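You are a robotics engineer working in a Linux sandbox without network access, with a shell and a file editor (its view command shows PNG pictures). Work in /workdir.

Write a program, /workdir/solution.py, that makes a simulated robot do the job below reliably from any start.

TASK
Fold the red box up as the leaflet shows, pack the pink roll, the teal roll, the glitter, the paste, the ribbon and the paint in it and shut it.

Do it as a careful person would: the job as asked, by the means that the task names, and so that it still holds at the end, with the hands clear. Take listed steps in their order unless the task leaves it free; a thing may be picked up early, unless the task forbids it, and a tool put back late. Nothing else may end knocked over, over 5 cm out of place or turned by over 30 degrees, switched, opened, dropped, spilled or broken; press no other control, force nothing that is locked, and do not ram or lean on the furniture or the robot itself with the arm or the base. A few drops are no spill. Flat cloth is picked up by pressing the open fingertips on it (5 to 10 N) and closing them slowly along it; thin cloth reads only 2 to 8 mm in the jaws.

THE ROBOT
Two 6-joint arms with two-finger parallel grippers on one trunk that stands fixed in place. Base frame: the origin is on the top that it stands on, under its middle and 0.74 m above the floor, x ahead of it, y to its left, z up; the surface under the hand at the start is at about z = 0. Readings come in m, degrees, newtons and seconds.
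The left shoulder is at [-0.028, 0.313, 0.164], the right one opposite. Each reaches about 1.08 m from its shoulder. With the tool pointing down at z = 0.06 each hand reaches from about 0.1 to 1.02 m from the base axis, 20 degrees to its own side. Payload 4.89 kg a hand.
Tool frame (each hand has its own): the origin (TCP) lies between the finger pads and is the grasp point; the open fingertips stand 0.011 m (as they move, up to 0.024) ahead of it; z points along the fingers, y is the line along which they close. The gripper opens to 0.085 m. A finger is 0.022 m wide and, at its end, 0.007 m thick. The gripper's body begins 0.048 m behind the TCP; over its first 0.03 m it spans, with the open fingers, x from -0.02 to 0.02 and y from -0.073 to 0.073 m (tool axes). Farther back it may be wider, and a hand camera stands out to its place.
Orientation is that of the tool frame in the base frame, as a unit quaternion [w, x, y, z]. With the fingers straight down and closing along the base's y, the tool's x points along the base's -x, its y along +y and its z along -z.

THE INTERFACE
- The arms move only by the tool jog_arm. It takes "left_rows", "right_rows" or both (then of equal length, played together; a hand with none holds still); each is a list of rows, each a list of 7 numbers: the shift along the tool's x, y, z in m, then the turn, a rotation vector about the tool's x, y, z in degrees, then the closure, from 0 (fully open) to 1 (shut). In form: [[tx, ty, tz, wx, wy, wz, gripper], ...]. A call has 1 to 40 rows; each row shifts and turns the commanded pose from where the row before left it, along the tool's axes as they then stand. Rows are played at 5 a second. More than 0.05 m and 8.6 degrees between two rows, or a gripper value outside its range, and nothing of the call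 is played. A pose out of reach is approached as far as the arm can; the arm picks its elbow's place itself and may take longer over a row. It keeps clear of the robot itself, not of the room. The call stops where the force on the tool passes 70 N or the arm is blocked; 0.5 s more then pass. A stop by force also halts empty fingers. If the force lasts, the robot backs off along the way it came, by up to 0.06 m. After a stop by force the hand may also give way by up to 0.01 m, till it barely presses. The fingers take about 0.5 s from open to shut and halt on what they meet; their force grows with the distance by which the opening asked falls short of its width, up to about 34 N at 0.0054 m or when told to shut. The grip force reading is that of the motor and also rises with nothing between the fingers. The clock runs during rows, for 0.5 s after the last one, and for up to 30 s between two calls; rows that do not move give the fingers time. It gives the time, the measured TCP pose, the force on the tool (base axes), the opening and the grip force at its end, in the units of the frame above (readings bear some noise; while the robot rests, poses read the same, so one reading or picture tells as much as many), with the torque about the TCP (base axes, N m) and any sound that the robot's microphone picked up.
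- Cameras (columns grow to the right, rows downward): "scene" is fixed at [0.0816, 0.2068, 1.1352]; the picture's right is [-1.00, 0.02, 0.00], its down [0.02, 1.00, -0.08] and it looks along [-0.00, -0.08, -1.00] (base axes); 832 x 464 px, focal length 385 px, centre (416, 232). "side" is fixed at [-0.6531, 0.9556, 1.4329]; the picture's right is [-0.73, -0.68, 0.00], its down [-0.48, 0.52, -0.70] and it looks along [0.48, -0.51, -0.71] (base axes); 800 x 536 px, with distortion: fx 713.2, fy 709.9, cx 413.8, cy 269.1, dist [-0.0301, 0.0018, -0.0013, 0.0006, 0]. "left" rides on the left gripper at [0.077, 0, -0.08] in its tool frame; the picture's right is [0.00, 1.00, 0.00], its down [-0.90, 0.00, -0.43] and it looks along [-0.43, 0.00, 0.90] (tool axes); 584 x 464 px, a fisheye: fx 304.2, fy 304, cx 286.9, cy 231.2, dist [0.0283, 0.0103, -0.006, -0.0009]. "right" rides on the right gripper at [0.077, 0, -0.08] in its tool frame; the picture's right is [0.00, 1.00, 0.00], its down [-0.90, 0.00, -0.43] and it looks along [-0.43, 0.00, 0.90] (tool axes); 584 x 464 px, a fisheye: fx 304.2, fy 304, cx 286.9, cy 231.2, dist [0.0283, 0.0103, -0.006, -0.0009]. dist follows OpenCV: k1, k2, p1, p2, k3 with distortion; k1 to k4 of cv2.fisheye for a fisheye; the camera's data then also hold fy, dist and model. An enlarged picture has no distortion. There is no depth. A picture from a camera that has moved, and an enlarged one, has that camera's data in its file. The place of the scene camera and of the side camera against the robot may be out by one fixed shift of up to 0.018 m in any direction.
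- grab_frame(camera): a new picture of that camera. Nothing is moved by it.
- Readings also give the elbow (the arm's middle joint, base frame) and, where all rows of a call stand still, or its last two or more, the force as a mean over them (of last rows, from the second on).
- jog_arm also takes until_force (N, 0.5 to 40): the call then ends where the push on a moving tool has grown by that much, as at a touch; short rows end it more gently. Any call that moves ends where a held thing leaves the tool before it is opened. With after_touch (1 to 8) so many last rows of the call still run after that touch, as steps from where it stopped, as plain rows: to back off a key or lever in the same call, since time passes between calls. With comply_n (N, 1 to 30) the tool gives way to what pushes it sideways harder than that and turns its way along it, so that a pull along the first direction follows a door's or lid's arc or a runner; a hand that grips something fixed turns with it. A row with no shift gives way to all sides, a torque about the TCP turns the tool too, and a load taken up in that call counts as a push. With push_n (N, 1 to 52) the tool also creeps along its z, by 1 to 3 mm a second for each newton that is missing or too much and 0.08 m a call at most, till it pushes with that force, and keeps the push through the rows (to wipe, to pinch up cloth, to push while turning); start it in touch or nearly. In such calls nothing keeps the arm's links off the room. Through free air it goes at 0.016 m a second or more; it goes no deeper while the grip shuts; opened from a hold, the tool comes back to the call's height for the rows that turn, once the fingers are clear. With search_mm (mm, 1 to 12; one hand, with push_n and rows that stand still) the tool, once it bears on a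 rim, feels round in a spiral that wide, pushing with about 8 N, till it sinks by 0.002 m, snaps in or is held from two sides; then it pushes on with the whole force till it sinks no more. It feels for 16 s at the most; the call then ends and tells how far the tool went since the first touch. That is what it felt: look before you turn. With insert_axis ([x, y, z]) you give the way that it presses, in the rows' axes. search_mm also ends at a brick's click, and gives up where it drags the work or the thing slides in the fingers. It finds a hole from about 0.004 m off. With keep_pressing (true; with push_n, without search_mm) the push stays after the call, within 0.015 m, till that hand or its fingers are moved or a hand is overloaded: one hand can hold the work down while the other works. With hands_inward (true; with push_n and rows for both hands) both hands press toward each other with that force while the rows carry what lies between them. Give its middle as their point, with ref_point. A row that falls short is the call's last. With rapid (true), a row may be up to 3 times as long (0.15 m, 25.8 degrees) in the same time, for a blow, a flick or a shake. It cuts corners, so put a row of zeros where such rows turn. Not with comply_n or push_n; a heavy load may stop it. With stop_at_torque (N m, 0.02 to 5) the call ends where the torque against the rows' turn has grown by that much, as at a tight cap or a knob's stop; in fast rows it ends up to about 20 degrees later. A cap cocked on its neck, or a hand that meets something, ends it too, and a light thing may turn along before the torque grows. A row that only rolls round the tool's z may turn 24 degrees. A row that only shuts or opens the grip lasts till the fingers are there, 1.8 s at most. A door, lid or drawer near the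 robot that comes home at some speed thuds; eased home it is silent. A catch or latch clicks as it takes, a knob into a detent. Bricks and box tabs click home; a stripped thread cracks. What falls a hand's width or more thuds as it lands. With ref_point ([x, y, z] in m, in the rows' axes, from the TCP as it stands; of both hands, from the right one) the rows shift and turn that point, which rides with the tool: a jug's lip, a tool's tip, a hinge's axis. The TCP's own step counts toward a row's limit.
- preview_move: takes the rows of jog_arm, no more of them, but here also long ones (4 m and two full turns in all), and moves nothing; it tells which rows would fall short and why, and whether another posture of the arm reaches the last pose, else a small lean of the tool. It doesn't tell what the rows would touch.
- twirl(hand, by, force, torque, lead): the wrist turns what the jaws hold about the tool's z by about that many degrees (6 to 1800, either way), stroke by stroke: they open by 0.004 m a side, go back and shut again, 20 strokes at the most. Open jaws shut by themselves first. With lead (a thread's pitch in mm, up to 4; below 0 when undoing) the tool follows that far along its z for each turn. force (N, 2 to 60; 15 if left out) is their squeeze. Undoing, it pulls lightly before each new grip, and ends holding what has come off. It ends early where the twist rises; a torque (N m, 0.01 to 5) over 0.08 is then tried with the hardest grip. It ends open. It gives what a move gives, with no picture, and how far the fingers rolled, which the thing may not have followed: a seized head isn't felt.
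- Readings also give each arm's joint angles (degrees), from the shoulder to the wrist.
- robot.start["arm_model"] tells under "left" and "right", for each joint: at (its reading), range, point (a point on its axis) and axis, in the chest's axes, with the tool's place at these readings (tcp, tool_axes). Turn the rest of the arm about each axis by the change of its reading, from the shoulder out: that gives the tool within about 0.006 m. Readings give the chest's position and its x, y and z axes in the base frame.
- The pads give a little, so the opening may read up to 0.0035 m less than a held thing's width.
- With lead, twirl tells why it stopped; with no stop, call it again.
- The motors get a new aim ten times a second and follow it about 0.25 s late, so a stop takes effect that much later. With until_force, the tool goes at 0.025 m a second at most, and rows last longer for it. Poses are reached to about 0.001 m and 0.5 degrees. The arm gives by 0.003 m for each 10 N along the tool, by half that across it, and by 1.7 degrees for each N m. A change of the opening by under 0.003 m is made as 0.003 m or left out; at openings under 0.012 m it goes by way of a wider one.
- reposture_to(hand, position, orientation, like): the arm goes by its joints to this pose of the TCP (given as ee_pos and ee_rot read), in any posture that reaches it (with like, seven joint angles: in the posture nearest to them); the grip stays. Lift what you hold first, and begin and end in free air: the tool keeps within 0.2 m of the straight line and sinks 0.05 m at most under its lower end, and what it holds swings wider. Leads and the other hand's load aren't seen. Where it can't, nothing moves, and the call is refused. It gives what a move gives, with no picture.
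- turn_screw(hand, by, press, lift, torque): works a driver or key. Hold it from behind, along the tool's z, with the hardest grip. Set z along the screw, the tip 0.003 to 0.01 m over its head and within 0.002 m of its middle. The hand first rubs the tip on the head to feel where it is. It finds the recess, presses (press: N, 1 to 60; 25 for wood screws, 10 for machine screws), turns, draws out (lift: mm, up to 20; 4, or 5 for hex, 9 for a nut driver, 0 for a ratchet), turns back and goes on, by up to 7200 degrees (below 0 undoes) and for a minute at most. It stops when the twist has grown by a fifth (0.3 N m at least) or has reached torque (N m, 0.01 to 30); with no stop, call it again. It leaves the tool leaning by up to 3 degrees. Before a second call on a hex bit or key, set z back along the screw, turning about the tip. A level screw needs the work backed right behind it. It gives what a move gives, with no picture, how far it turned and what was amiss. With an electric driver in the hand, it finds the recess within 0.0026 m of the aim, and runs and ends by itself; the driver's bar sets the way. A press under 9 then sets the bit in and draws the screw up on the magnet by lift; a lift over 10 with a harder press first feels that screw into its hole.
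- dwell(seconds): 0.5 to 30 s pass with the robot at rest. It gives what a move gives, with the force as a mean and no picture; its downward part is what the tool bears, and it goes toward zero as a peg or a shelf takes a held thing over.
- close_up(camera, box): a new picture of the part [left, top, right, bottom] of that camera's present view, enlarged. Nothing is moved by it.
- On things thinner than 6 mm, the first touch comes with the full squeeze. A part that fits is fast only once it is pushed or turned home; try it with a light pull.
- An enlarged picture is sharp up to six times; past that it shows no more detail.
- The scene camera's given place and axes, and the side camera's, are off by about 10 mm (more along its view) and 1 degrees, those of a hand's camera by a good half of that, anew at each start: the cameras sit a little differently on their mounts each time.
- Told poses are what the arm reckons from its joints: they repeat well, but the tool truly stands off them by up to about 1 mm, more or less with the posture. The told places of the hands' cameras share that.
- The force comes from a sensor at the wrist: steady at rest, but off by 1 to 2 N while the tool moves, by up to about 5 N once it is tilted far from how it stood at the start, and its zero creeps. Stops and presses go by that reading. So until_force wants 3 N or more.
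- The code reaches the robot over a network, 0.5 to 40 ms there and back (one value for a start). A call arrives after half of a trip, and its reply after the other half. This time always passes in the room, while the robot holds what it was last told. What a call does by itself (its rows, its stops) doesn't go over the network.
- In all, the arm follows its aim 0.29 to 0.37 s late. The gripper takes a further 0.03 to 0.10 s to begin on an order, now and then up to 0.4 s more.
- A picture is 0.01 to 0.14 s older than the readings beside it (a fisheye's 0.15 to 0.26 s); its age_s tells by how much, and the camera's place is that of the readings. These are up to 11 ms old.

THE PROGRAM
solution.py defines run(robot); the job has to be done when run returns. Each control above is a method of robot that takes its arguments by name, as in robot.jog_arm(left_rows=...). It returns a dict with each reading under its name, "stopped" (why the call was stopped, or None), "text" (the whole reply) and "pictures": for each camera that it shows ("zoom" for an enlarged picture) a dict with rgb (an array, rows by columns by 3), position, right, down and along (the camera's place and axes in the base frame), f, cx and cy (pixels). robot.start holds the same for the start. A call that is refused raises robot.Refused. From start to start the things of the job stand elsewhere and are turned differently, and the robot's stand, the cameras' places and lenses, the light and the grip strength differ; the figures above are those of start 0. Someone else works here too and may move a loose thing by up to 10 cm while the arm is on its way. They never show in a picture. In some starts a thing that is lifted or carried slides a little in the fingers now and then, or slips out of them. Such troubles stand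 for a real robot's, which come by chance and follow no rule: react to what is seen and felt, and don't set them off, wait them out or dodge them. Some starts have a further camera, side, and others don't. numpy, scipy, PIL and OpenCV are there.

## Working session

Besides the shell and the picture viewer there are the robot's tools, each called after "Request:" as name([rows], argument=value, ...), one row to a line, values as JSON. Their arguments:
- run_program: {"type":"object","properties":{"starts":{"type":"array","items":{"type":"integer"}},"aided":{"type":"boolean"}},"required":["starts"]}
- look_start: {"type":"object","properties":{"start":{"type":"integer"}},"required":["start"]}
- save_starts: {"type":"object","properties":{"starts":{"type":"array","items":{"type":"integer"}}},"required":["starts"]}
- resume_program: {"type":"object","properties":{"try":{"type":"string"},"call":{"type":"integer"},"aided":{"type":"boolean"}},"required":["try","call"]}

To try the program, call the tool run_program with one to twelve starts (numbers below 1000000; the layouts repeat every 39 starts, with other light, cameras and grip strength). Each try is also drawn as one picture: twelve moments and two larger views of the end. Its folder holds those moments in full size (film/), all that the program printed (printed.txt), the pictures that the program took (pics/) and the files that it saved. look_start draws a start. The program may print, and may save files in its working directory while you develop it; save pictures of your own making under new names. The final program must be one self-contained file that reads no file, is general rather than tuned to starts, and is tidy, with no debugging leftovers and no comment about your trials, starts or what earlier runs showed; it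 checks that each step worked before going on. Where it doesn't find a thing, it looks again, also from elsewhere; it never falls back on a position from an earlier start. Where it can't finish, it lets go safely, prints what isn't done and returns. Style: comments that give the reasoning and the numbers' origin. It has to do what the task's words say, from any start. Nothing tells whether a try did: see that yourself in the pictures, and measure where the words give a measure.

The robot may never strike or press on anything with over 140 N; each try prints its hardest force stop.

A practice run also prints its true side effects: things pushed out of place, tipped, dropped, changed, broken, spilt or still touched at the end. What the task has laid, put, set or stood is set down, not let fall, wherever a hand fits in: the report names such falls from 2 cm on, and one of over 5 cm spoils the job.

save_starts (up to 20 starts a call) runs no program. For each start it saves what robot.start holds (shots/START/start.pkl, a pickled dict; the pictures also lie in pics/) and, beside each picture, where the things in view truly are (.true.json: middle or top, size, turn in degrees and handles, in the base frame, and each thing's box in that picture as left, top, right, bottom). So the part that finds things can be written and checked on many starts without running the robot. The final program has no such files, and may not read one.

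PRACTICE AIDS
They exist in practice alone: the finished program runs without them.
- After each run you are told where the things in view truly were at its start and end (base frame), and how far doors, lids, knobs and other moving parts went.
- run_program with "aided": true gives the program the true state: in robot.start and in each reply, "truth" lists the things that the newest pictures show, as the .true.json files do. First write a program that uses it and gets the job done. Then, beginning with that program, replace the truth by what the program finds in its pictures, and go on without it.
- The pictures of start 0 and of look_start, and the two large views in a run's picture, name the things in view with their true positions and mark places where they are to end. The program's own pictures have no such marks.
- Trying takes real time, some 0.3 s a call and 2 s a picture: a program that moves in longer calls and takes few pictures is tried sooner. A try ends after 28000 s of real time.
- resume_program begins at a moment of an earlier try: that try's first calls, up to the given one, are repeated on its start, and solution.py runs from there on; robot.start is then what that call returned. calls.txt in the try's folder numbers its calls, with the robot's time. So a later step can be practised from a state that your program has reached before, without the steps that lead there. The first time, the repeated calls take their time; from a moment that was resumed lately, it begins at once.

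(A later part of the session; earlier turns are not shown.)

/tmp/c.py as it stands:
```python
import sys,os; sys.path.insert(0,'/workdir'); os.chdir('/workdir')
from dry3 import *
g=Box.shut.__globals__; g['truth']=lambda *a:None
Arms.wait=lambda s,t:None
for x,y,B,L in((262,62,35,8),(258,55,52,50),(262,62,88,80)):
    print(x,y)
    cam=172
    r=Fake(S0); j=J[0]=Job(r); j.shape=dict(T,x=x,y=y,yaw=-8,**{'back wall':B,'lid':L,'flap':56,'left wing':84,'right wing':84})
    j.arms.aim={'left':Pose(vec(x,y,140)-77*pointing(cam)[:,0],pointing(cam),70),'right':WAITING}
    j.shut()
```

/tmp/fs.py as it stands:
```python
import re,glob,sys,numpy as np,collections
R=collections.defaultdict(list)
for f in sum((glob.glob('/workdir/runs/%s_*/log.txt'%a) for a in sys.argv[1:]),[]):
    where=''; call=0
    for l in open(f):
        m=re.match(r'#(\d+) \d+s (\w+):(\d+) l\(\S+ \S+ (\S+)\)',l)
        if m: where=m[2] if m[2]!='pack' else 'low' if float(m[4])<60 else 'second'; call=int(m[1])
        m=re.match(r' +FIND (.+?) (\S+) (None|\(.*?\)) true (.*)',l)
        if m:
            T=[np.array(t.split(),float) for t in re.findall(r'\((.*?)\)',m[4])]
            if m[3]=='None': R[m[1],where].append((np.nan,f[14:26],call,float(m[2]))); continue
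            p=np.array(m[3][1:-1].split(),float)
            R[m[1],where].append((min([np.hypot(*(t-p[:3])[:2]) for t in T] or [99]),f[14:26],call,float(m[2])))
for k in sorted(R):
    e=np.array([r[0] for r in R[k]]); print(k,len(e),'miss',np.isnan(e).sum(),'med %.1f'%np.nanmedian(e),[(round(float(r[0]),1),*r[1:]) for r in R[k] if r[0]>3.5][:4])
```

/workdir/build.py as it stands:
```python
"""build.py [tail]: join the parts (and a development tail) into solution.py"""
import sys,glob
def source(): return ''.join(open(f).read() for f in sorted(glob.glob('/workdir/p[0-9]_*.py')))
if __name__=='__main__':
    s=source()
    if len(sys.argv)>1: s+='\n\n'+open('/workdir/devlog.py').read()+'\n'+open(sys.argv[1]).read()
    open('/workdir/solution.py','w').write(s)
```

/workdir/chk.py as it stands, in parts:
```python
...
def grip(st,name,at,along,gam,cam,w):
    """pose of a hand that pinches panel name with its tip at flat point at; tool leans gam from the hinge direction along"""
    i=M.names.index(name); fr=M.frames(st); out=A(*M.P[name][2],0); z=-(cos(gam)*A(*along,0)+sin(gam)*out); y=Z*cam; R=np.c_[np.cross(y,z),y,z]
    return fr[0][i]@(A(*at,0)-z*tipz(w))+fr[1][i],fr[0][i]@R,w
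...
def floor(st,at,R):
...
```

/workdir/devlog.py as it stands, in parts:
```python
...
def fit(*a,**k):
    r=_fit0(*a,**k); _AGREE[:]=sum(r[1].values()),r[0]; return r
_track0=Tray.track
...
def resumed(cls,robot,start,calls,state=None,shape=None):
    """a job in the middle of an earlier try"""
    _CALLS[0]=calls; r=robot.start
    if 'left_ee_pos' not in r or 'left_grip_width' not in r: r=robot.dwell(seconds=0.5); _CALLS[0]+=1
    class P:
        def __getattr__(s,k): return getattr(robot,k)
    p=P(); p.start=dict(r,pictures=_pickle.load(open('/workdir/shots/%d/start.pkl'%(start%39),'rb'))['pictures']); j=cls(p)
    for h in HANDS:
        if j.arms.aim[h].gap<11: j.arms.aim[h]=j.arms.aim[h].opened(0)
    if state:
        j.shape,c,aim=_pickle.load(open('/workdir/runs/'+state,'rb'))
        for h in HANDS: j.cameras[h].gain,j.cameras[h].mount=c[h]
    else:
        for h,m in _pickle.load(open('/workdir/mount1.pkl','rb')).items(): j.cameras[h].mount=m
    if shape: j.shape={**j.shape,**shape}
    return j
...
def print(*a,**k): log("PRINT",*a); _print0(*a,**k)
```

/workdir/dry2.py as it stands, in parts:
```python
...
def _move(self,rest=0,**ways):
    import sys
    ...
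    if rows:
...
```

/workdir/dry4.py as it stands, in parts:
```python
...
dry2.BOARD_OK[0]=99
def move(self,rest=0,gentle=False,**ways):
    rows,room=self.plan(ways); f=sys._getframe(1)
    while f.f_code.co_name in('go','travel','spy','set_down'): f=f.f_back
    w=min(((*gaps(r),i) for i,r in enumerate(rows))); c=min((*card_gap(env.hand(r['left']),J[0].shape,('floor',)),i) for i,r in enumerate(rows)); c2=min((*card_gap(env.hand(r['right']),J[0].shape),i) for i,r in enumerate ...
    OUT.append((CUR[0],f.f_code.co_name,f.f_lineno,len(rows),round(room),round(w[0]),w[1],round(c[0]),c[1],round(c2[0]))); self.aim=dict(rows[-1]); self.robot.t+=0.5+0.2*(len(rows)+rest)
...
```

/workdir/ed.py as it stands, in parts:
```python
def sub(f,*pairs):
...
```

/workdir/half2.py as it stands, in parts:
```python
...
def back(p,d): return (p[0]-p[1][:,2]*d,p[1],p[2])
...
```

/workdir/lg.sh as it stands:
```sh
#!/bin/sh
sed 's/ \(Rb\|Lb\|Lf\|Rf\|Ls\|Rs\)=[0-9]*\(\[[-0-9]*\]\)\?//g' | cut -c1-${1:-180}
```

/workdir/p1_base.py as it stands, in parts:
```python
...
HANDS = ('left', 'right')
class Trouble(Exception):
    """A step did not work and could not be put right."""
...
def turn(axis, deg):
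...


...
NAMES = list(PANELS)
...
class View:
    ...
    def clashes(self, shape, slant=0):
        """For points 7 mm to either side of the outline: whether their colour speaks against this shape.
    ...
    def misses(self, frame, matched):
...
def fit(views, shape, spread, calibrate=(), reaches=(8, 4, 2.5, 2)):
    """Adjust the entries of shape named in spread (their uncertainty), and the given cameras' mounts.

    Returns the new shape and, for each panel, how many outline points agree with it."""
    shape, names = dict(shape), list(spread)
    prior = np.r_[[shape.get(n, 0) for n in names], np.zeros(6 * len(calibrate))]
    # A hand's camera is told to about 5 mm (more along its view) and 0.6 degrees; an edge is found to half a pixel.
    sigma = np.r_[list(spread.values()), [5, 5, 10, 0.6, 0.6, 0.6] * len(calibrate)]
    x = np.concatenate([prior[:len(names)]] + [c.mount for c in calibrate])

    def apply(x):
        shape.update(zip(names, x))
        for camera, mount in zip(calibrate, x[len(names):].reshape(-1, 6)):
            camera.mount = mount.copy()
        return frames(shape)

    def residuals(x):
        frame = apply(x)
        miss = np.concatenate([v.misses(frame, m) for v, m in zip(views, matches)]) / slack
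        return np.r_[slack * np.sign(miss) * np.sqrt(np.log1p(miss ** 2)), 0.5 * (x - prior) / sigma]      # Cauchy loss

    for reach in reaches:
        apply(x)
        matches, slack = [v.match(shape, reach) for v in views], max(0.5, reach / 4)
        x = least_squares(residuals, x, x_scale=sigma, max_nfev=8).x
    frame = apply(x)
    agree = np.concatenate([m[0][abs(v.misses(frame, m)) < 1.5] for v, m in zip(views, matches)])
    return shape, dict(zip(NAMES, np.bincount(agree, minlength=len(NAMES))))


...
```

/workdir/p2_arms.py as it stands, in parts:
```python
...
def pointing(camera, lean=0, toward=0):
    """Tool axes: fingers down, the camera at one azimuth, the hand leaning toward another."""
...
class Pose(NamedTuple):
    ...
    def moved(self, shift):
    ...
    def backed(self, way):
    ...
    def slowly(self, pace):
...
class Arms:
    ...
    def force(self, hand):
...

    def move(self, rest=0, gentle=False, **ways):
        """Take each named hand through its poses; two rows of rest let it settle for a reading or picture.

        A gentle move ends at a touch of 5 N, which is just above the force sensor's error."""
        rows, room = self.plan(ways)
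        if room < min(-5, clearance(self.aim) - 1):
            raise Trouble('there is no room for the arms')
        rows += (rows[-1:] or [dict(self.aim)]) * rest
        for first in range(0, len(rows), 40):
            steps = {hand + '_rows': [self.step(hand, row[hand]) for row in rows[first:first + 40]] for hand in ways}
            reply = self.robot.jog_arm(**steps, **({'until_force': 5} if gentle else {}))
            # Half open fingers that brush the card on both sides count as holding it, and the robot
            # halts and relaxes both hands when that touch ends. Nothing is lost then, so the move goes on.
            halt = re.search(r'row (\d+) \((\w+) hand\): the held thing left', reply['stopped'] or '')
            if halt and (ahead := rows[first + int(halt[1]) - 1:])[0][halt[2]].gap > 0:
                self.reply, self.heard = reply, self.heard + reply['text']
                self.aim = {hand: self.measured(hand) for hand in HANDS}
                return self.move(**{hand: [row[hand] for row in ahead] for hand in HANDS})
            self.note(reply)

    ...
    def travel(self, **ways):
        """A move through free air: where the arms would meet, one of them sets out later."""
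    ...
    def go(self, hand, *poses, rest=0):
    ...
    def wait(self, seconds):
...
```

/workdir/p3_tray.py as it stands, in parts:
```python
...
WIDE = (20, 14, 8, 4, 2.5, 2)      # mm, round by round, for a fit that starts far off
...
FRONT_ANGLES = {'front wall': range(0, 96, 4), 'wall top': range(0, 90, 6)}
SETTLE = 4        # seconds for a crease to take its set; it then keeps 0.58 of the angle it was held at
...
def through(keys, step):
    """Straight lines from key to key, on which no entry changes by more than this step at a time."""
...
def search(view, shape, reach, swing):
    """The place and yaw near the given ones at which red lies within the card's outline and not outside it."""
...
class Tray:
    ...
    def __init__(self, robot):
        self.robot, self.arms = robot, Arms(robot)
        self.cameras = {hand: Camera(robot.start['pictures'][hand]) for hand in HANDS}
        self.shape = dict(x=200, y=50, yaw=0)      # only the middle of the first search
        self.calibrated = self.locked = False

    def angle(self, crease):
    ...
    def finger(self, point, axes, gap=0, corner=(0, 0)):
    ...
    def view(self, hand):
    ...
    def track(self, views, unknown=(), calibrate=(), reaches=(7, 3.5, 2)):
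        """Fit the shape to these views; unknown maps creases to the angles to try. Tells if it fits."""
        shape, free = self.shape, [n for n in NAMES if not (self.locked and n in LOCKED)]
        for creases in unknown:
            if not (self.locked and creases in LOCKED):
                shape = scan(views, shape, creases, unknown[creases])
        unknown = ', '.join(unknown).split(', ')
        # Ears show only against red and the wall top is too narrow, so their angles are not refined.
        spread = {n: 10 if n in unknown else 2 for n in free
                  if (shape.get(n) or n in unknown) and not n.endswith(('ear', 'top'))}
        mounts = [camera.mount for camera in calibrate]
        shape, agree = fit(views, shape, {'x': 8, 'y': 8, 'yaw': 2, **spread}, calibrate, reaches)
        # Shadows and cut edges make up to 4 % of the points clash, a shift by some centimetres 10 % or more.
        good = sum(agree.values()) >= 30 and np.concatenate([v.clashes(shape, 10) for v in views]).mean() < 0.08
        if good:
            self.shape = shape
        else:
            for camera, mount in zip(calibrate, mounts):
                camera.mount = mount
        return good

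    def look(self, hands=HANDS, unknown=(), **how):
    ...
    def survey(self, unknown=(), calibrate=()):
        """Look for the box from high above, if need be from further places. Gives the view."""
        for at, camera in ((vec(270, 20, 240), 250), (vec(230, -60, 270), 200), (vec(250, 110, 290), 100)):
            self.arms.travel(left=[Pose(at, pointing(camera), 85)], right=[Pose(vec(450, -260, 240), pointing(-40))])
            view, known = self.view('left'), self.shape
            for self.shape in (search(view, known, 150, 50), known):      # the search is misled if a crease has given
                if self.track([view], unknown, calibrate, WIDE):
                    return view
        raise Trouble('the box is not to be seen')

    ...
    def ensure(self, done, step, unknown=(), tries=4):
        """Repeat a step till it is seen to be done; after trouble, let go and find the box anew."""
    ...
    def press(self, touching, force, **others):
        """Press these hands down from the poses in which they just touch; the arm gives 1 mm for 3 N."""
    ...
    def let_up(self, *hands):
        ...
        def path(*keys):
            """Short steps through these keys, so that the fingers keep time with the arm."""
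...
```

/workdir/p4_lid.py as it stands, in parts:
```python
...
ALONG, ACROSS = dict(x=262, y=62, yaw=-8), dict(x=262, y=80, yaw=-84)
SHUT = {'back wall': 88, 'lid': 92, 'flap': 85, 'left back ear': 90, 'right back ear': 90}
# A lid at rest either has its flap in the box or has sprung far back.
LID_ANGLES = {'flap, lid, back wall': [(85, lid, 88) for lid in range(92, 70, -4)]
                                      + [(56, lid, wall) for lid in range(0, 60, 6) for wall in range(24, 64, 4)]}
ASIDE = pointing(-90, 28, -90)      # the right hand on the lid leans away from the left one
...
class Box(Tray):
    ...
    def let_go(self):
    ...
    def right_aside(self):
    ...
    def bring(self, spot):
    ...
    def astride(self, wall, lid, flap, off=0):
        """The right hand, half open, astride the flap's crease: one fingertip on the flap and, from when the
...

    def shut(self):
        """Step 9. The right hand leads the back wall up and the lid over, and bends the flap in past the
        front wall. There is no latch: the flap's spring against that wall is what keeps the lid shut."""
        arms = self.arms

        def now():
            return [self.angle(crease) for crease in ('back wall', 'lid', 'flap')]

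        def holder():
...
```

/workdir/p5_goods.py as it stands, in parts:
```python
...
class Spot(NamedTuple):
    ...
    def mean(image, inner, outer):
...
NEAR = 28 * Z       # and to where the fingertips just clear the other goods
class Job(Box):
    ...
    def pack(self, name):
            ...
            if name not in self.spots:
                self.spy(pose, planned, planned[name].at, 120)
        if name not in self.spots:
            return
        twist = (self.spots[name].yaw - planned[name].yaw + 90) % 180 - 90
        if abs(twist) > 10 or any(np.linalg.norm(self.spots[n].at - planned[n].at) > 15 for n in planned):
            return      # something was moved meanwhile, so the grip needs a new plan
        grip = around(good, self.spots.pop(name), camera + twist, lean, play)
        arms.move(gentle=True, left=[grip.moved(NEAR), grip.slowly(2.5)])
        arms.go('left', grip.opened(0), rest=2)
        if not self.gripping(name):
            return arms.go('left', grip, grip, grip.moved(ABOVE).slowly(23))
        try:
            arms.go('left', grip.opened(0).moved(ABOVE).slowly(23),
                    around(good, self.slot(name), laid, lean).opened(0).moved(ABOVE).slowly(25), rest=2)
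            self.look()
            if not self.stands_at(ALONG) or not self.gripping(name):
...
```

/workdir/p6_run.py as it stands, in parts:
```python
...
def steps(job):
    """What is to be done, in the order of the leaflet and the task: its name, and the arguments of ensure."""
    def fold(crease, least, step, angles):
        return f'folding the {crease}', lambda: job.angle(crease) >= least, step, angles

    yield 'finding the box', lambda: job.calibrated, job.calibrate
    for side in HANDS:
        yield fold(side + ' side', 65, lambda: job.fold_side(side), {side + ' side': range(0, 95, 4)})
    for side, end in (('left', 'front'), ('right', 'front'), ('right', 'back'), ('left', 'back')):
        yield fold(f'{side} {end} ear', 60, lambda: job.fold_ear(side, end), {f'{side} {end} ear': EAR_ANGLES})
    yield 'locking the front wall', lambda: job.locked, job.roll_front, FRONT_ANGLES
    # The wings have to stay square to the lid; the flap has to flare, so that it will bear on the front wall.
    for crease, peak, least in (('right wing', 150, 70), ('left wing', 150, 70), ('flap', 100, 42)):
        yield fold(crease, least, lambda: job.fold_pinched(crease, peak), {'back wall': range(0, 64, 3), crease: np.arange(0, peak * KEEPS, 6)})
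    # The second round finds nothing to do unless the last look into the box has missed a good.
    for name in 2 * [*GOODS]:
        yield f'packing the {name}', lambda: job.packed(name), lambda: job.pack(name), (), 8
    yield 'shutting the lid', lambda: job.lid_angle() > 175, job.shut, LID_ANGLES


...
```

```bash
cd /workdir; cat > /tmp/e5.py <<'E'
import sys; sys.path.insert(0,'/workdir')
from ed import sub
sub('/workdir/p2_arms.py',
("def move(self, rest=0, gentle=False, **ways):","def move(self, rest=0, limit=None, **ways):"),
("A gentle move ends at a touch of 5 N, which is just above the force sensor's error.","With a limit, it is trouble when a hand meets that force in N."),
("**({'until_force': 5} if gentle else {})","**({'until_force': limit} if limit else {})"))
sub('/workdir/p5_goods.py',("arms.move(gentle=True, left=[grip.moved(NEAR), grip.slowly(2.5)])","arms.move(limit=5, left=[grip.moved(NEAR), grip.slowly(2.5)])      # just above the force sensor's error"))
sub('/workdir/dry4.py',("gentle=False","limit=None"))
sub('/workdir/p3_tray.py',
("""        \"\"\"Fit the shape to these views; unknown maps creases to the angles to try. Tells if it fits.\"\"\"""",
 """        \"\"\"Fit the shape to these views; unknown maps creases to the angles to try.

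        Gives the number of outline points that agree, or 0 if it doesn't fit.\"\"\""""),
("""        good = sum(agree.values()) >= 30 and np.concatenate([v.clashes(shape, 10) for v in views]).mean() < 0.08
        if good:
            self.shape = shape
        else:
            for camera, mount in zip(calibrate, mounts):
                camera.mount = mount
        return good
""","""        if agree >= 30 and np.concatenate([v.clashes(shape, 10) for v in views]).mean() < 0.08:
            self.shape = shape
            return agree
        for camera, mount in zip(calibrate, mounts):
            camera.mount = mount
        return 0
"""),
("""            view, known = self.view('left'), self.shape
            for self.shape in (search(view, known, 150, 50), known):      # the search is misled if a crease has given
                if self.track([view], unknown, calibrate, WIDE):
                    return view
""","""            view, known, fits = self.view('left'), self.shape, []
            for self.shape in (search(view, known, 150, 50), known):      # the search is misled if a crease has given
                fits.append((self.track([view], unknown, calibrate, WIDE), self.shape))
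                if fits[-1][0] > 100:
                    break
            agree, self.shape = max((0, known), *fits, key=lambda fitted: fitted[0])
            if agree > 60:      # from up here even the shut box shows over 100 points
                return view
            self.shape = known
"""))
sub('/workdir/p1_base.py',
("Returns the new shape and, for each panel, how many outline points agree with it.","Returns the new shape and how many outline points agree with it."),
("""    agree = np.concatenate([m[0][abs(v.misses(frame, m)) < 1.5] for v, m in zip(views, matches)])
    return shape, dict(zip(NAMES, np.bincount(agree, minlength=len(NAMES))))""",
"""    return shape, sum((abs(v.misses(frame, m)) < 1.5).sum() for v, m in zip(views, matches))"""))
sub('/workdir/devlog.py',("sum(r[1].values())","r[1]"))
s=open('/workdir/p4_lid.py').read()
a=s.index("    def shut(self):")
s=s[:a]+'''    def tuck(self):
        """Lead the back wall up and the lid over, and bend the flap in past the front wall."""
        arms, idle = self.arms, self.arms.force('right')
        # The flap's edge passes the wall top with the lid at 162 degrees and has to be bent past 92 by then. It lags
        # the fingers by some 7 degrees; bent more than it must be, it would lose the spring that holds the lid.
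        for bend in (111, 121, 131):
            keys = [(78, 27, 59), (86, 45, 72), (85, 60, 92), (85, 69, bend), (85, 77, bend), (86, 83, 96)]
            keys = [self.lid(), self.lid(), *[key for key in keys if sum(key[:2]) > self.lid_angle()]]
            arms.go('right', *[self.astride(*key) for key in through(keys, 3.5)], rest=2)
            self.shape.update(AJAR)
            if (arms.force('right') - idle)[2] < 12:      # 4 N if it slides in, over 20 if it stands on the wall
                return
        raise Trouble('the flap does not go in')

    def shut(self):
        """Step 9. There is no latch: the flap's spring against the front wall is what keeps the lid shut."""
        arms = self.arms

        def holder():
            return self.finger((-68, 48, 55), pointing(172, 12, 140), corner=(-9, 0))

        def on_lid(z, lean=6, gap=0):
            return self.finger((-42, -32, z), turn(Y, lean) @ ASIDE, gap, (11, 0))

        def start():
            if self.lid_angle() > 150:      # the back wall is hidden then, but can only stand against the ears
                self.shape.update({**AJAR, 'lid': min(self.lid_angle() - AJAR['back wall'], SHUT['lid'])})
            return on_lid(110) if tucked else self.astride(*self.lid(), 12)

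        tucked = self.lid_angle() > 168
        if self.lid_angle() < 150:
            self.bring(ALONG)
        self.let_go()
        arms.travel(left=[holder().moved(50 * Z)], right=[*self.right_aside(), start().backed(40)])
        self.look(unknown={'back wall': self.angle('back wall') + np.arange(-9, 10, 3)})
        self.press({'left': holder()}, 28, right=[start().slowly(15)])
        if not tucked:
            self.tuck()
            # One fingertip stays on the lid while the other swings up over its edge; then they can shut.
            arms.go('right', on_lid(80, 22, 32).slowly(4), *[on_lid(80, 22)] * 3)
        # The lid bottoms some 4 mm below the rim, where flap and wings stand on the floor.
        arms.move(limit=25, right=[on_lid(75).slowly(5), on_lid(50.5).slowly(3)])
        arms.wait(SETTLE)
        self.let_up(*HANDS)
        self.shape.update(SHUT)
        arms.travel(left=[self.finger((-30, 30, 220), pointing(172), 85)], right=[self.finger((40, -130, 150), pointing(-60, 28, -60))])
        self.look(unknown=LID_ANGLES)
        self.closed = self.lid_angle() > 175

    def lid(self):
        return [self.angle(crease) for crease in ('back wall', 'lid', 'flap')]

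    def lid_angle(self):
        return self.angle('back wall') + self.angle('lid')
'''
open('/workdir/p4_lid.py','w').write(s)
sub('/workdir/p4_lid.py',
("""SHUT = {'back wall': 88, 'lid': 92, 'flap': 85, 'left back ear': 90, 'right back ear': 90}
# A lid at rest either has its flap in the box or has sprung far back.""",
"""SHUT = {'back wall': 88, 'lid': 92, 'flap': 85, 'left back ear': 90, 'right back ear': 90}
AJAR = {'back wall': 86, 'lid': 75, 'flap': 90}      # the flap's edge stands on the front wall
# A lid at rest either has its flap at the front wall or has sprung far back."""))
sub('/workdir/p3_tray.py',("self.calibrated = self.locked = False","self.calibrated = self.locked = self.closed = False"))
sub('/workdir/p6_run.py',("lambda: job.lid_angle() > 175, job.shut","lambda: job.closed, job.shut"),("job.roll_front, FRONT_ANGLES","job.roll_front, FRONT_ANGLES, 6"))
E
python3 /tmp/e5.py; grep -n "def move\|def _move" dry*.py; python3 /tmp/c.py 2>&1 | cut -c1-150 | tail -28
```

```text
dry2.py:21:def _move(self,rest=0,**ways):
dry3.py:11:def move(self,rest=0,**ways):
dry4.py:13:def move(self,rest=0,limit=None,**ways):
262 62
shut                   1048 rows 28 guard  13 |  13 r shelf  @20 | l 48/wall top@3 r 29/flap@25
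shut                   1050 rows  6 guard  31 |  22 r shelf  @0 | r 12/flap@2 l 0/inner wall@5
tuck                   1023 rows 38 guard  25 |  24 r shelf  @4 | r -1/flap@3
shut                   1054 rows  9 guard  33 |  33 l joint  @0 | r -1/lid@0
Traceback (most recent call last):
  File "/tmp/c.py", line 10, in <module>
    j.shut()
    ~~~~~~^^
  File "<string>", line 1056, in shut
  File "/workdir/dry3.py", line 17, in move
    w=min(((*gaps(r),i) for i,r in enumerate(rows))); c={h:min((*card_gap(env.hand(r[h]),J[0].shape),i) for i,r in enumerate(rows)) for h in ways if n
                                                           ~~~^^^^^^^^^^^^^^^^^^^^^^^^^^^^^^^^^^^^^^^^^^^^^^^^^^^^^^^^^^^^^^^^^^^^^
  File "/workdir/dry3.py", line 17, in <genexpr>
    w=min(((*gaps(r),i) for i,r in enumerate(rows))); c={h:min((*card_gap(env.hand(r[h]),J[0].shape),i) for i,r in enumerate(rows)) for h in ways if n
                                                                                   ~^^^
KeyError: 'limit'
```

```bash
cd /workdir; cat > /tmp/e6.py <<'E'
import sys; sys.path.insert(0,'/workdir')
from ed import sub
sub('/workdir/p4_lid.py',
("""            if self.lid_angle() > 150:      # the back wall is hidden then, but can only stand against the ears
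                self.shape.update({**AJAR, 'lid': min(self.lid_angle() - AJAR['back wall'], SHUT['lid'])})
""",""),
("""    def lid(self):
""","""    def lid(self):
        if self.lid_angle() > 150:      # the back wall is hidden then, but can only stand against the ears
            return [AJAR['back wall'], self.lid_angle() - AJAR['back wall'], AJAR['flap']]
"""))
sub('/workdir/p3_tray.py',
("""max((0, known), *fits, key""","""max(fits, key"""))
sub('/workdir/dry2.py',("def _move(self,rest=0,**ways)","def _move(self,rest=0,limit=None,**ways)"))
sub('/workdir/dry3.py',("def move(self,rest=0,**ways)","def move(self,rest=0,limit=None,**ways)"))
E
python3 /tmp/e6.py; sed -i 's/(262,62,88,80)/(262,62,95,66),(262,62,95,80)/' /tmp/c.py; python3 /tmp/c.py 2>&1 | cut -c1-150 | tail -19; python3 dry4.py 3 | cut -c1-200; python3 build.py t0.py; grep -n "" runs/052_start44/calls.txt | sed -n '236,252p' | cut -c1-60
```

```text
tuck                   1023 rows 38 guard  35 |  28 arms     @26 | r -1/flap@8
shut                   1052 rows  9 guard  37 |  35 arms     @4 | r -1/lid@0
shut                   1054 rows 12 guard  37 |  36 arms     @4 | r -1/flap@6
shut                   1056 rows  3 guard  39 |  39 l joint  @0 | l 0/flap@0 r -1/lid@0
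shut                   1058 rows  5 guard  20 |  20 r wallR  @2 | l 93/inner wall@0 r 57/lid@0
262 62
shut                   1046 rows 26 guard   8 |  10 arms     @23 | l 9/lid@3 r 19/lid@24
shut                   1048 rows 12 guard  22 |  22 r wallR  @1 | r -1/flap@7 l 0/inner wall@5
tuck                   1023 rows 35 guard  33 |  28 arms     @23 | r -1/flap@6
shut                   1052 rows  9 guard  33 |  33 l joint  @0 | r -1/lid@0
shut                   1054 rows 12 guard  33 |  33 l joint  @0 | r -1/flap@6
shut                   1056 rows  3 guard  36 |  36 l joint  @0 | l 0/flap@0 r -1/lid@0
shut                   1058 rows  5 guard  23 |  23 r wallR  @2 | l 93/inner wall@0 r 57/lid@0
262 62
shut                   1046 rows 26 guard  12 |  11 r wallR  @24 | l 38/flap@3 r 81/lid@25
shut                   1048 rows  6 guard  33 |  25 r wallR  @0 | r 5/flap@2 l 0/inner wall@5
shut                   1054 rows 16 guard  33 |  33 l joint  @0 | r -1/flap@3
shut                   1056 rows  3 guard  36 |  36 l joint  @0 | l 5/inner wall@0 r 1/flap@1
shut                   1058 rows  5 guard  23 |  23 r wallR  @2 | l 93/inner wall@0 r 57/lid@0
('pink roll', 'seek', 1211, 14, 42, 42, 'arms', 97, '/inner wall', 77)
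('pink roll', 'pack', 1261, 9, 35, 32, 'arms', 103, '/front wall', 132)
('pink roll', 'pack', 1265, 3, 53, 48, 'arms', 111, '/wall top', 132)
('pink roll', 'pack', 1272, 13, 45, 41, 'l table', 105, '/wall top', 132)
('pink roll', 'pack', 1273, 1, 45, 35, 'l table', 120, '/wall top', 132)
('pink roll', 'pack', 1277, 18, 47, 37, 'l post', 26, '/inner wall', 132)
('pink roll', 'pack', 1282, 16, 40, 29, 'l table', 10, '/wall top', 132)
('pink roll', 'inspect', 1220, 3, 53, 53, 'r shelf', 49, '/inner wall', 132)
('teal roll', 'pack', 1261, 8, 40, 40, 'arms', 55, '/inner wall', 132)
('teal roll', 'pack', 1265, 3, 42, 41, 'arms', 129, '/inner wall', 132)
('teal roll', 'pack', 1272, 13, 39, 39, 'l post', 130, '/right front ear', 132)
('teal roll', 'pack', 1273, 1, 39, 36, 'l table', 131, '/right front ear', 132)
('teal roll', 'pack', 1277, 17, 41, 40, 'arms', 26, '/right side', 132)
('teal roll', 'pack', 1282, 16, 39, 30, 'l table', 11, '/wall top', 132)
('teal roll', 'inspect', 1220, 2, 53, 53, 'r shelf', 53, '/inner wall', 132)
('glitter', 'pack', 1261, 10, 43, 43, 'l post', 45, '/inner wall', 132)
('glitter', 'pack', 1265, 3, 36, 36, 'l post', 73, '/right front ear', 132)
('glitter', 'pack', 1272, 13, 32, 32, 'l post', 68, '/right front ear', 132)
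('glitter', 'pack', 1273, 1, 32, 32, 'l post', 76, '/right front ear', 132)
('glitter', 'pack', 1277, 15, 35, 35, 'l post', 26, '/inner wall', 132)
('glitter', 'pack', 1282, 16, 38, 30, 'l table', 6, '/left side', 132)
('glitter', 'inspect', 1220, 3, 47, 47, 'arms', 51, '/left side', 132)
('paste', 'pack', 1261, 8, 47, 47, 'arms', 51, '/right side', 132)
('paste', 'pack', 1265, 3, 49, 49, 'arms', 140, '/right front ear', 132)
('paste', 'pack', 1272, 13, 43, 42, 'l table', 140, '/right front ear', 132)
('paste', 'pack', 1273, 1, 43, 36, 'l table', 149, '/right front ear', 132)
('paste', 'pack', 1277, 16, 47, 47, 'arms', 26, '/inner wall', 132)
('paste', 'pack', 1282, 16, 38, 30, 'l table', 6, '/right side', 132)
('paste', 'inspect', 1220, 3, 47, 47, 'arms', 51, '/right side', 132)
('ribbon', 'pack', 1261, 6, 53, 53, 'r shelf', 47, '/right side', 132)
('ribbon', 'pack', 1265, 3, 53, 53, 'r shelf', 59, '/inner wall', 132)
('ribbon', 'pack', 1272, 13, 43, 42, 'l table', 54, '/right front ear', 132)
('ribbon', 'pack', 1273, 1, 43, 36, 'l table', 61, '/right front ear', 132)
('ribbon', 'pack', 1277, 15, 53, 53, 'r shelf', 27, '/right side', 132)
('ribbon', 'pack', 1282, 16, 38, 30, 'l table', 4, '/left side', 132)
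('ribbon', 'inspect', 1220, 1, 47, 47, 'arms', 66, '/left back ear', 132)
('paint', 'pack', 1261, 7, 53, 53, 'r shelf', 52, '/right side', 132)
('paint', 'pack', 1265, 3, 53, 53, 'r shelf', 129, '/inner wall', 132)
('paint', 'pack', 1272, 13, 44, 42, 'l table', 130, '/right front ear', 132)
('paint', 'pack', 1273, 1, 44, 35, 'l table', 140, '/right front ear', 132)
('paint', 'pack', 1277, 15, 53, 53, 'r shelf', 26, '/right side', 132)
('paint', 'pack', 1282, 16, 39, 29, 'l table', 4, '/right side', 132)
('paint', 'inspect', 1220, 2, 47, 47, 'arms', 54, '/right back ear', 132)
3 108s (135, -21, 20, 82) (30, 11, 20, 82) (165, 0, 20, 172) (165, 0, 20, 172) (165, 0, 20, 172) (180, 11, 20, 172) ('glitter', 'pack', 1272, 13, 32) (29, 'l table') (4, '/left side')
236:236 504.9 s jog_arm
237:237 504.9 s grab_frame
238:238 505.0 s grab_frame
239:239 507.8 s jog_arm
240:240 516.6 s jog_arm
241:241 518.4 s jog_arm
242:242 520.7 s jog_arm
243:243 523.3 s jog_arm
244:244 525.7 s jog_arm
245:245 530.1 s jog_arm
246:246 530.1 s grab_frame
247:247 537.2 s jog_arm
248:248 537.3 s grab_frame
249:249 537.3 s grab_frame
250:250 540.3 s jog_arm
251:251 543.0 s jog_arm
252:252 545.5 s jog_arm
```

```bash
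cd /workdir; cat > t4.py <<'E'
_run0=run
def run(robot):
    if robot.start['time']<1: return _run0(robot)
    j=resumed(Job,robot,44,245,'052_start44/state_238.pkl'); j.locked=j.calibrated=True
    j.survey(LID_ANGLES); j.ensure(lambda:j.closed,j.shut,LID_ANGLES); print('closed',j.closed)
E
python3 build.py t4.py
```

```text
(no output)
```

Request:
resume_program(try="052_start44", call=245, aided=true)

```text
start 44: the program ran to its end; ended at 565 s after 15 calls; force stops 1, the hardest at 76 N; side effects: none; picture: runs/053_start44/film.png
truly, at the start (base frame, m): red box middle [0.142, 0.084, 0.002], turned -91.0 degrees; roll middle [0.048, -0.142, 0.017], turned -90.0 degrees; red box inside top [0.144, 0.084, 0.003], turned -91.0 degrees; roll middle [0.048, -0.218, 0.017], turned -90.0 degrees; glitter middle [0.12, -0.142, 0.018], turned -90.0 degrees; paste middle [0.12, -0.218, 0.018], turned -90.0 degrees; ribbon middle [0.192, -0.142, 0.017], turned -90.0 degrees; paint middle [0.192, -0.218, 0.017], turned -90.0 degrees; crimper leaflet middle [0.634, -0.15, 0.633], turned -90.0 degrees; red box right lid wing middle [0.333, -0.02, 0.002], turned to 0.0 degrees (shut 90.0, open 0.0); red box lid flap middle [0.419, 0.08, 0.002], turned to 0.0 degrees (shut 90.0, open 0.0); red box lid middle [0.332, 0.081, 0.002], turned to 0.0 degrees (shut 90.0, open 0.0); red box right back ear middle [0.238, -0.029, 0.002], turned to 0.0 degrees (shut 90.0, open 0.0); board of kit goods middle [0.12, -0.18, 0.004], turned -90.0 degrees; red box back wall middle [0.24, 0.083, 0.002], turned to -0.0 degrees (shut 90.0, open 0.0)
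truly, at the end (base frame, m): red box middle [0.262, 0.061, 0.002], turned -98.0 degrees; roll middle [0.273, 0.121, 0.012], turned -143.0 degrees; red box inside top [0.264, 0.061, 0.003], turned -98.0 degrees; roll middle [0.256, 0.005, 0.012], turned -38.0 degrees; glitter middle [0.23, 0.096, 0.013], turned -84.0 degrees; paste middle [0.222, 0.04, 0.013], turned -84.0 degrees; ribbon middle [0.308, 0.09, 0.012], turned -84.0 degrees; paint middle [0.303, 0.029, 0.012], turned -98.0 degrees; red box right lid wing middle [0.255, -0.021, 0.031], turned to 88.0 degrees (shut 90.0, open 0.0); red box right side middle [0.249, -0.024, 0.027], turned to 89.8 degrees (shut 90.0, open 0.0); red box right back ear middle [0.321, -0.006, 0.027], turned to 89.5 degrees (shut 90.0, open 0.0); red box wall top middle [0.194, 0.071, 0.052], turned to 94.9 degrees (shut 90.0, open 0.0); red box lid middle [0.269, 0.06, 0.051], turned to 93.9 degrees (shut 90.0, open 0.0); red box right front ear middle [0.186, 0.015, 0.027], turned to 89.6 degrees (shut 90.0, open 0.0); red box back wall middle [0.334, 0.051, 0.027], turned to 87.6 degrees (shut 90.0, open 0.0); red box lid flap middle [0.202, 0.07, 0.028], turned to 84.7 degrees (shut 90.0, open 0.0)
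truly, parts that move: red box right lid wing turns from 90 (shut) to 0 (open) degrees: 0 at the start, 0 to 148.9 on the way, 88 at the end; red box lid flap turns from 90 (shut) to 0 (open) degrees: 0 at the start, -22 to 99 on the way, 84.7 at the end; red box lid turns from 90 (shut) to 0 (open) degrees: 0 at the start, -0.7 to 93.9 on the way, 93.9 at the end; red box right back ear turns from 90 (shut) to 0 (open) degrees: 0 at the start, -10 to 154.4 on the way, 89.5 at the end; red box back wall turns from 90 (shut) to 0 (open) degrees: -0 at the start, -0 to 87.6 on the way, 87.6 at the end; red box right side turns from 90 (shut) to 0 (open) degrees: -0 at the start, -0 to 139.4 on the way, 89.8 at the end; red box left lid wing turns from 90 (shut) to 0 (open) degrees: 0 at the start, 0 to 149.9 on the way, 87.9 at the end; red box left back ear turns from 90 (shut) to 0 (open) degrees: 0 at the start, -0.5 to 154.2 on the way, 87.6 at the end
closed True
```

```bash
cd /workdir; cat runs/053_start44/log.txt | ./lg.sh 165; python3 build.py t0.py
```

```text
#246 532s survey:612 l(13.8 -40.6 230.2) F(-0.9 0.1 -0.5) w85.0 | r(231.1 -292.8 216.2) F(0.3 0.3 -0.2) w0.3  
  #247 LOOK survey:615 ok 111 0.05 258.0 60.6 -10.3 [258 61 -10] F=90 T=81[94] I=99 B=95[86] Lid=66[76] Fl=85[90] Rw=79[88] Lw=87[88]
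#248 538s shut:1046 l(-77.0 49.4 103.6) F(-0.8 0.6 0.4) w0.0 | r(-64.9 -40.1 127.7) F(0.8 1.9 0.6) w30.4  
  #250 LOOK shut:1047 ok 346 0.01 259.3 60.8 -10.5 [258 61 -10] F=90[89] T=81[94] I=99[86] B=92 Lid=69[76] Fl=86[90] Rw=79 Lw=87[88]
#251 541s press:697 l(-75.9 49.6 52.6) F(-4.7 4.3 22.2) w0.0 | r(-55.0 -21.1 93.7) F(0.5 -0.0 0.6) w30.4  
#252 545s tuck:1023 l(-75.8 49.1 52.6) F(-4.2 2.3 21.4) w0.0 | r(-42.3 -21.1 84.8) F(2.6 -3.9 24.1) w32.5  
#253 550s tuck:1023 l(-75.0 48.8 52.7) F(-1.4 1.2 20.8) w0.0 | r(-43.9 -21.3 75.4) F(2.1 1.8 2.3) w30.7  
#254 553s shut:1052 l(-75.0 48.8 52.7) F(-1.5 0.8 20.7) w0.0 | r(-40.0 -20.6 84.8) F(-0.1 1.4 -0.6) w0.0  
#255 556s shut:1054 l(-75.0 48.8 52.7) F(-1.5 0.8 20.8) w0.0 | r(-41.8 -21.2 56.5) F(1.1 1.7 1.7) w0.0  
#256 560s shut:1055 l(-75.0 48.8 52.7) F(-1.8 1.0 20.8) w0.0 | r(-41.9 -21.2 56.3) F(0.7 1.7 1.1) w0.0  
#257 562s shut:1056 l(-76.8 49.9 107.1) F(-1.6 0.7 -0.4) w0.0 | r(-41.8 -21.5 109.7) F(0.7 1.6 -0.6) w0.0  
#258 565s shut:1058 l(-30.0 30.9 220.1) F(-0.6 0.5 -0.5) w85.0 | r(39.8 -129.6 149.7) F(-0.1 1.9 -0.4) w0.0  
  #260 LOOK shut:1059 ok 276 0.02 263.2 61.4 -8.6 [262 61 -8] F=90 T=81[95] I=99 B=99[88] Lid=83[94] Fl=85[85] Rw=79[88] Lw=87
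PRINT closed True
```

Request:
run_program(starts=[46,47,48,49,50,51,52,53,54,55,56,57], aided=true)

```text
start 46: the program ran to its end; ended at 767 s after 334 calls; force stops 2, the hardest at 72 N; side effects: none; picture: runs/054_start46/film.png
truly, at the start (base frame, m): red box middle [0.168, 0.102, 0.002], turned -95.0 degrees; roll middle [0.08, -0.139, 0.017], turned -96.0 degrees; red box inside top [0.169, 0.102, 0.003], turned -95.0 degrees; roll middle [0.072, -0.215, 0.017], turned -96.0 degrees; glitter middle [0.152, -0.146, 0.018], turned -96.0 degrees; paste middle [0.144, -0.222, 0.018], turned -96.0 degrees; ribbon middle [0.223, -0.154, 0.017], turned -96.0 degrees; paint middle [0.216, -0.229, 0.017], turned -96.0 degrees; crimper leaflet middle [0.634, -0.15, 0.633], turned -90.0 degrees; red box right lid wing middle [0.35, -0.017, 0.002], turned to 0.0 degrees (shut 90.0, open 0.0); red box lid middle [0.356, 0.084, 0.002], turned to 0.0 degrees (shut 90.0, open 0.0); red box lid flap middle [0.443, 0.076, 0.002], turned to 0.0 degrees (shut 90.0, open 0.0); red box right back ear middle [0.254, -0.019, 0.002], turned to 0.0 degrees (shut 90.0, open 0.0); red box back wall middle [0.265, 0.093, 0.002], turned to -0.0 degrees (shut 90.0, open 0.0); red box left lid wing middle [0.369, 0.185, 0.002], turned to 0.0 degrees (shut 90.0, open 0.0); doll leaflet middle [0.634, 0.3, 0.633], turned -90.0 degrees
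truly, at the end (base frame, m): red box middle [0.262, 0.064, 0.002], turned -98.0 degrees; red box inside top [0.264, 0.063, 0.003], turned -98.0 degrees; glitter middle [0.231, 0.1, 0.013], turned -89.0 degrees; ribbon middle [0.309, 0.094, 0.012], turned -88.0 degrees; red box right lid wing middle [0.256, -0.019, 0.03], turned to 88.0 degrees (shut 90.0, open 0.0); red box right side middle [0.251, -0.022, 0.027], turned to 89.7 degrees (shut 90.0, open 0.0); red box right back ear middle [0.322, -0.003, 0.027], turned to 89.5 degrees (shut 90.0, open 0.0); red box wall top middle [0.194, 0.073, 0.053], turned to 84.9 degrees (shut 90.0, open 0.0); red box lid middle [0.269, 0.063, 0.05], turned to 94.7 degrees (shut 90.0, open 0.0); red box back wall middle [0.334, 0.054, 0.027], turned to 87.7 degrees (shut 90.0, open 0.0); red box inner wall middle [0.198, 0.072, 0.028], turned to 95.1 degrees (shut 90.0, open 0.0); red box left front ear middle [0.202, 0.13, 0.027], turned to 89.6 degrees (shut 90.0, open 0.0); red box left lid wing middle [0.278, 0.145, 0.03], turned to 88.0 degrees (shut 90.0, open 0.0); red box lid flap middle [0.202, 0.072, 0.026], turned to 84.0 degrees (shut 90.0, open 0.0); red box front wall middle [0.191, 0.073, 0.027], turned to 89.5 degrees (shut 90.0, open 0.0); red box left side middle [0.274, 0.149, 0.027], turned to 89.7 degrees (shut 90.0, open 0.0)
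truly, parts that move: red box right lid wing turns from 90 (shut) to 0 (open) degrees: 0 at the start, -0.6 to 149.1 on the way, 88 at the end; red box lid turns from 90 (shut) to 0 (open) degrees: 0 at the start, -1.6 to 94.8 on the way, 94.7 at the end; red box lid flap turns from 90 (shut) to 0 (open) degrees: 0 at the start, -23.5 to 99.4 on the way, 84 at the end; red box right back ear turns from 90 (shut) to 0 (open) degrees: 0 at the start, -16.5 to 155.4 on the way, 89.5 at the end; red box back wall turns from 90 (shut) to 0 (open) degrees: -0 at the start, -0 to 87.7 on the way, 87.7 at the end; red box left lid wing turns from 90 (shut) to 0 (open) degrees: 0 at the start, -0.4 to 148.9 on the way, 88 at the end; red box right side turns from 90 (shut) to 0 (open) degrees: -0 at the start, -0 to 142.2 on the way, 89.7 at the end; red box left back ear turns from 90 (shut) to 0 (open) degrees: 0 at the start, -0.6 to 154.9 on the way, 88 at the end
trying again: an arm was stopped: stopped in row 6 (left hand): the force on the tool passed its limit at 70 N (the readings are from after the stop); the commanded pose is now the measured one
trying again: the inner wall is not under the finger
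trying again: the inner wall is not under the finger
trying again: an arm was stopped: it fell short
trying again: an arm was stopped: stopped in row 8 (left hand): the force on the tool passed its limit at 72 N (the readings are from after the stop); the commanded pose is now the measured one
The box is folded, packed and shut.

start 47: the program ran to its end; ended at 524 s after 248 calls; force stops 0; side effects: none; picture: runs/054_start47/film.png
truly, at the start (base frame, m): red box middle [0.183, 0.095, 0.002], turned -92.0 degrees; roll middle [0.07, -0.147, 0.017], turned -86.0 degrees; red box inside top [0.185, 0.095, 0.003], turned -92.0 degrees; roll middle [0.076, -0.222, 0.017], turned -86.0 degrees; glitter middle [0.142, -0.141, 0.018], turned -86.0 degrees; paste middle [0.148, -0.217, 0.018], turned -86.0 degrees; ribbon middle [0.214, -0.136, 0.017], turned -86.0 degrees; paint middle [0.22, -0.212, 0.017], turned -86.0 degrees; red box right lid wing middle [0.371, -0.013, 0.002], turned to 0.0 degrees (shut 90.0, open 0.0); red box right back ear middle [0.275, -0.021, 0.002], turned to 0.0 degrees (shut 90.0, open 0.0); red box lid middle [0.372, 0.088, 0.002], turned to 0.0 degrees (shut 90.0, open 0.0); red box lid flap middle [0.459, 0.084, 0.002], turned to 0.0 degrees (shut 90.0, open 0.0); crimper leaflet middle [0.634, -0.15, 0.633], turned -90.0 degrees; red box back wall middle [0.28, 0.091, 0.002], turned to -0.0 degrees (shut 90.0, open 0.0); red box right side middle [0.179, -0.017, 0.002], turned to -0.0 degrees (shut 90.0, open 0.0); red box left lid wing middle [0.379, 0.189, 0.002], turned to 0.0 degrees (shut 90.0, open 0.0)
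truly, at the end (base frame, m): red box middle [0.264, 0.063, 0.002], turned -98.0 degrees; roll middle [0.273, 0.119, 0.012], turned -124.0 degrees; red box inside top [0.265, 0.063, 0.003], turned -98.0 degrees; roll middle [0.256, 0.006, 0.012], turned -64.0 degrees; glitter middle [0.232, 0.097, 0.013], turned -79.0 degrees; paste middle [0.225, 0.04, 0.013], turned -78.0 degrees; ribbon middle [0.311, 0.091, 0.012], turned -79.0 degrees; paint middle [0.304, 0.03, 0.012], turned -98.0 degrees; red box right lid wing middle [0.256, -0.02, 0.031], turned to 87.9 degrees (shut 90.0, open 0.0); red box right side middle [0.251, -0.023, 0.027], turned to 89.5 degrees (shut 90.0, open 0.0); red box right back ear middle [0.323, -0.004, 0.027], turned to 89.6 degrees (shut 90.0, open 0.0); red box wall top middle [0.196, 0.073, 0.053], turned to 84.1 degrees (shut 90.0, open 0.0); red box lid middle [0.271, 0.062, 0.051], turned to 93.9 degrees (shut 90.0, open 0.0); red box right front ear middle [0.188, 0.016, 0.027], turned to 89.6 degrees (shut 90.0, open 0.0); red box back wall middle [0.335, 0.052, 0.027], turned to 87.6 degrees (shut 90.0, open 0.0); red box lid flap middle [0.204, 0.072, 0.028], turned to 85.7 degrees (shut 90.0, open 0.0)
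truly, parts that move: red box right lid wing turns from 90 (shut) to 0 (open) degrees: 0 at the start, -0.2 to 148.3 on the way, 87.9 at the end; red box right back ear turns from 90 (shut) to 0 (open) degrees: 0 at the start, -12.9 to 153.9 on the way, 89.6 at the end; red box lid turns from 90 (shut) to 0 (open) degrees: 0 at the start, -0.9 to 93.9 on the way, 93.9 at the end; red box lid flap turns from 90 (shut) to 0 (open) degrees: 0 at the start, -20 to 98.6 on the way, 85.7 at the end; red box back wall turns from 90 (shut) to 0 (open) degrees: -0 at the start, -0 to 87.6 on the way, 87.6 at the end; red box right side turns from 90 (shut) to 0 (open) degrees: -0 at the start, -0 to 140.8 on the way, 89.5 at the end; red box left lid wing turns from 90 (shut) to 0 (open) degrees: 0 at the start, 0 to 149.3 on the way, 86 at the end; red box left back ear turns from 90 (shut) to 0 (open) degrees: 0 at the start, -0.5 to 154.2 on the way, 87.2 at the end
The box is folded, packed and shut.

start 48: the program ran to its end; ended at 525 s after 245 calls; force stops 0; side effects: none; picture: runs/054_start48/film.png
truly, at the start (base frame, m): red box middle [0.18, 0.064, 0.002], turned -90.0 degrees; roll middle [0.077, -0.133, 0.017], turned -99.0 degrees; red box inside top [0.181, 0.064, 0.003], turned -90.0 degrees; roll middle [0.066, -0.209, 0.017], turned -99.0 degrees; glitter middle [0.149, -0.144, 0.018], turned -99.0 degrees; paste middle [0.137, -0.219, 0.018], turned -99.0 degrees; ribbon middle [0.22, -0.155, 0.017], turned -99.0 degrees; paint middle [0.208, -0.23, 0.017], turned -99.0 degrees; red box lid flap middle [0.456, 0.062, 0.002], turned to 0.0 degrees (shut 90.0, open 0.0); red box right lid wing middle [0.371, -0.039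, 0.002], turned to 0.0 degrees (shut 90.0, open 0.0); red box lid middle [0.369, 0.063, 0.002], turned to 0.0 degrees (shut 90.0, open 0.0); crimper leaflet middle [0.634, -0.15, 0.633], turned -90.0 degrees; red box right back ear middle [0.276, -0.049, 0.002], turned to 0.0 degrees (shut 90.0, open 0.0); red box left lid wing middle [0.373, 0.164, 0.002], turned to 0.0 degrees (shut 90.0, open 0.0); red box back wall middle [0.277, 0.063, 0.002], turned to -0.0 degrees (shut 90.0, open 0.0); board of kit goods middle [0.143, -0.182, 0.004], turned -99.0 degrees
truly, at the end (base frame, m): red box middle [0.263, 0.06, 0.002], turned -98.0 degrees; roll middle [0.272, 0.116, 0.012], turned -140.0 degrees; red box inside top [0.264, 0.06, 0.003], turned -98.0 degrees; roll middle [0.256, 0.003, 0.012], turned -62.0 degrees; glitter middle [0.231, 0.093, 0.013], turned -91.0 degrees; paste middle [0.224, 0.036, 0.013], turned -92.0 degrees; ribbon middle [0.309, 0.087, 0.012], turned -91.0 degrees; paint middle [0.304, 0.026, 0.012], turned -99.0 degrees; red box right lid wing middle [0.255, -0.022, 0.031], turned to 87.9 degrees (shut 90.0, open 0.0); red box right side middle [0.25, -0.026, 0.027], turned to 89.6 degrees (shut 90.0, open 0.0); red box right back ear middle [0.322, -0.007, 0.027], turned to 89.7 degrees (shut 90.0, open 0.0); red box wall top middle [0.195, 0.07, 0.053], turned to 81.2 degrees (shut 90.0, open 0.0); red box lid middle [0.27, 0.059, 0.05], turned to 94.1 degrees (shut 90.0, open 0.0); red box right front ear middle [0.187, 0.013, 0.027], turned to 89.6 degrees (shut 90.0, open 0.0); red box back wall middle [0.335, 0.05, 0.027], turned to 87.6 degrees (shut 90.0, open 0.0); red box inner wall middle [0.198, 0.069, 0.028], turned to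 99.2 degrees (shut 90.0, open 0.0)
truly, parts that move: red box lid flap turns from 90 (shut) to 0 (open) degrees: 0 at the start, -17.8 to 101.4 on the way, 84.2 at the end; red box right lid wing turns from 90 (shut) to 0 (open) degrees: 0 at the start, 0 to 148.3 on the way, 87.9 at the end; red box lid turns from 90 (shut) to 0 (open) degrees: 0 at the start, -0.1 to 94.1 on the way, 94.1 at the end; red box right back ear turns from 90 (shut) to 0 (open) degrees: 0 at the start, -11.1 to 151.6 on the way, 89.7 at the end; red box left lid wing turns from 90 (shut) to 0 (open) degrees: 0 at the start, -0.1 to 148.2 on the way, 85.4 at the end; red box back wall turns from 90 (shut) to 0 (open) degrees: -0 at the start, -0 to 87.6 on the way, 87.6 at the end; red box right side turns from 90 (shut) to 0 (open) degrees: -0 at the start, -0 to 140 on the way, 89.6 at the end; red box left back ear turns from 90 (shut) to 0 (open) degrees: 0 at the start, -1.5 to 153 on the way, 86.8 at the end
The box is folded, packed and shut.

start 49: the program ran to its end; ended at 533 s after 244 calls; force stops 0; side effects: none; picture: runs/054_start49/film.png
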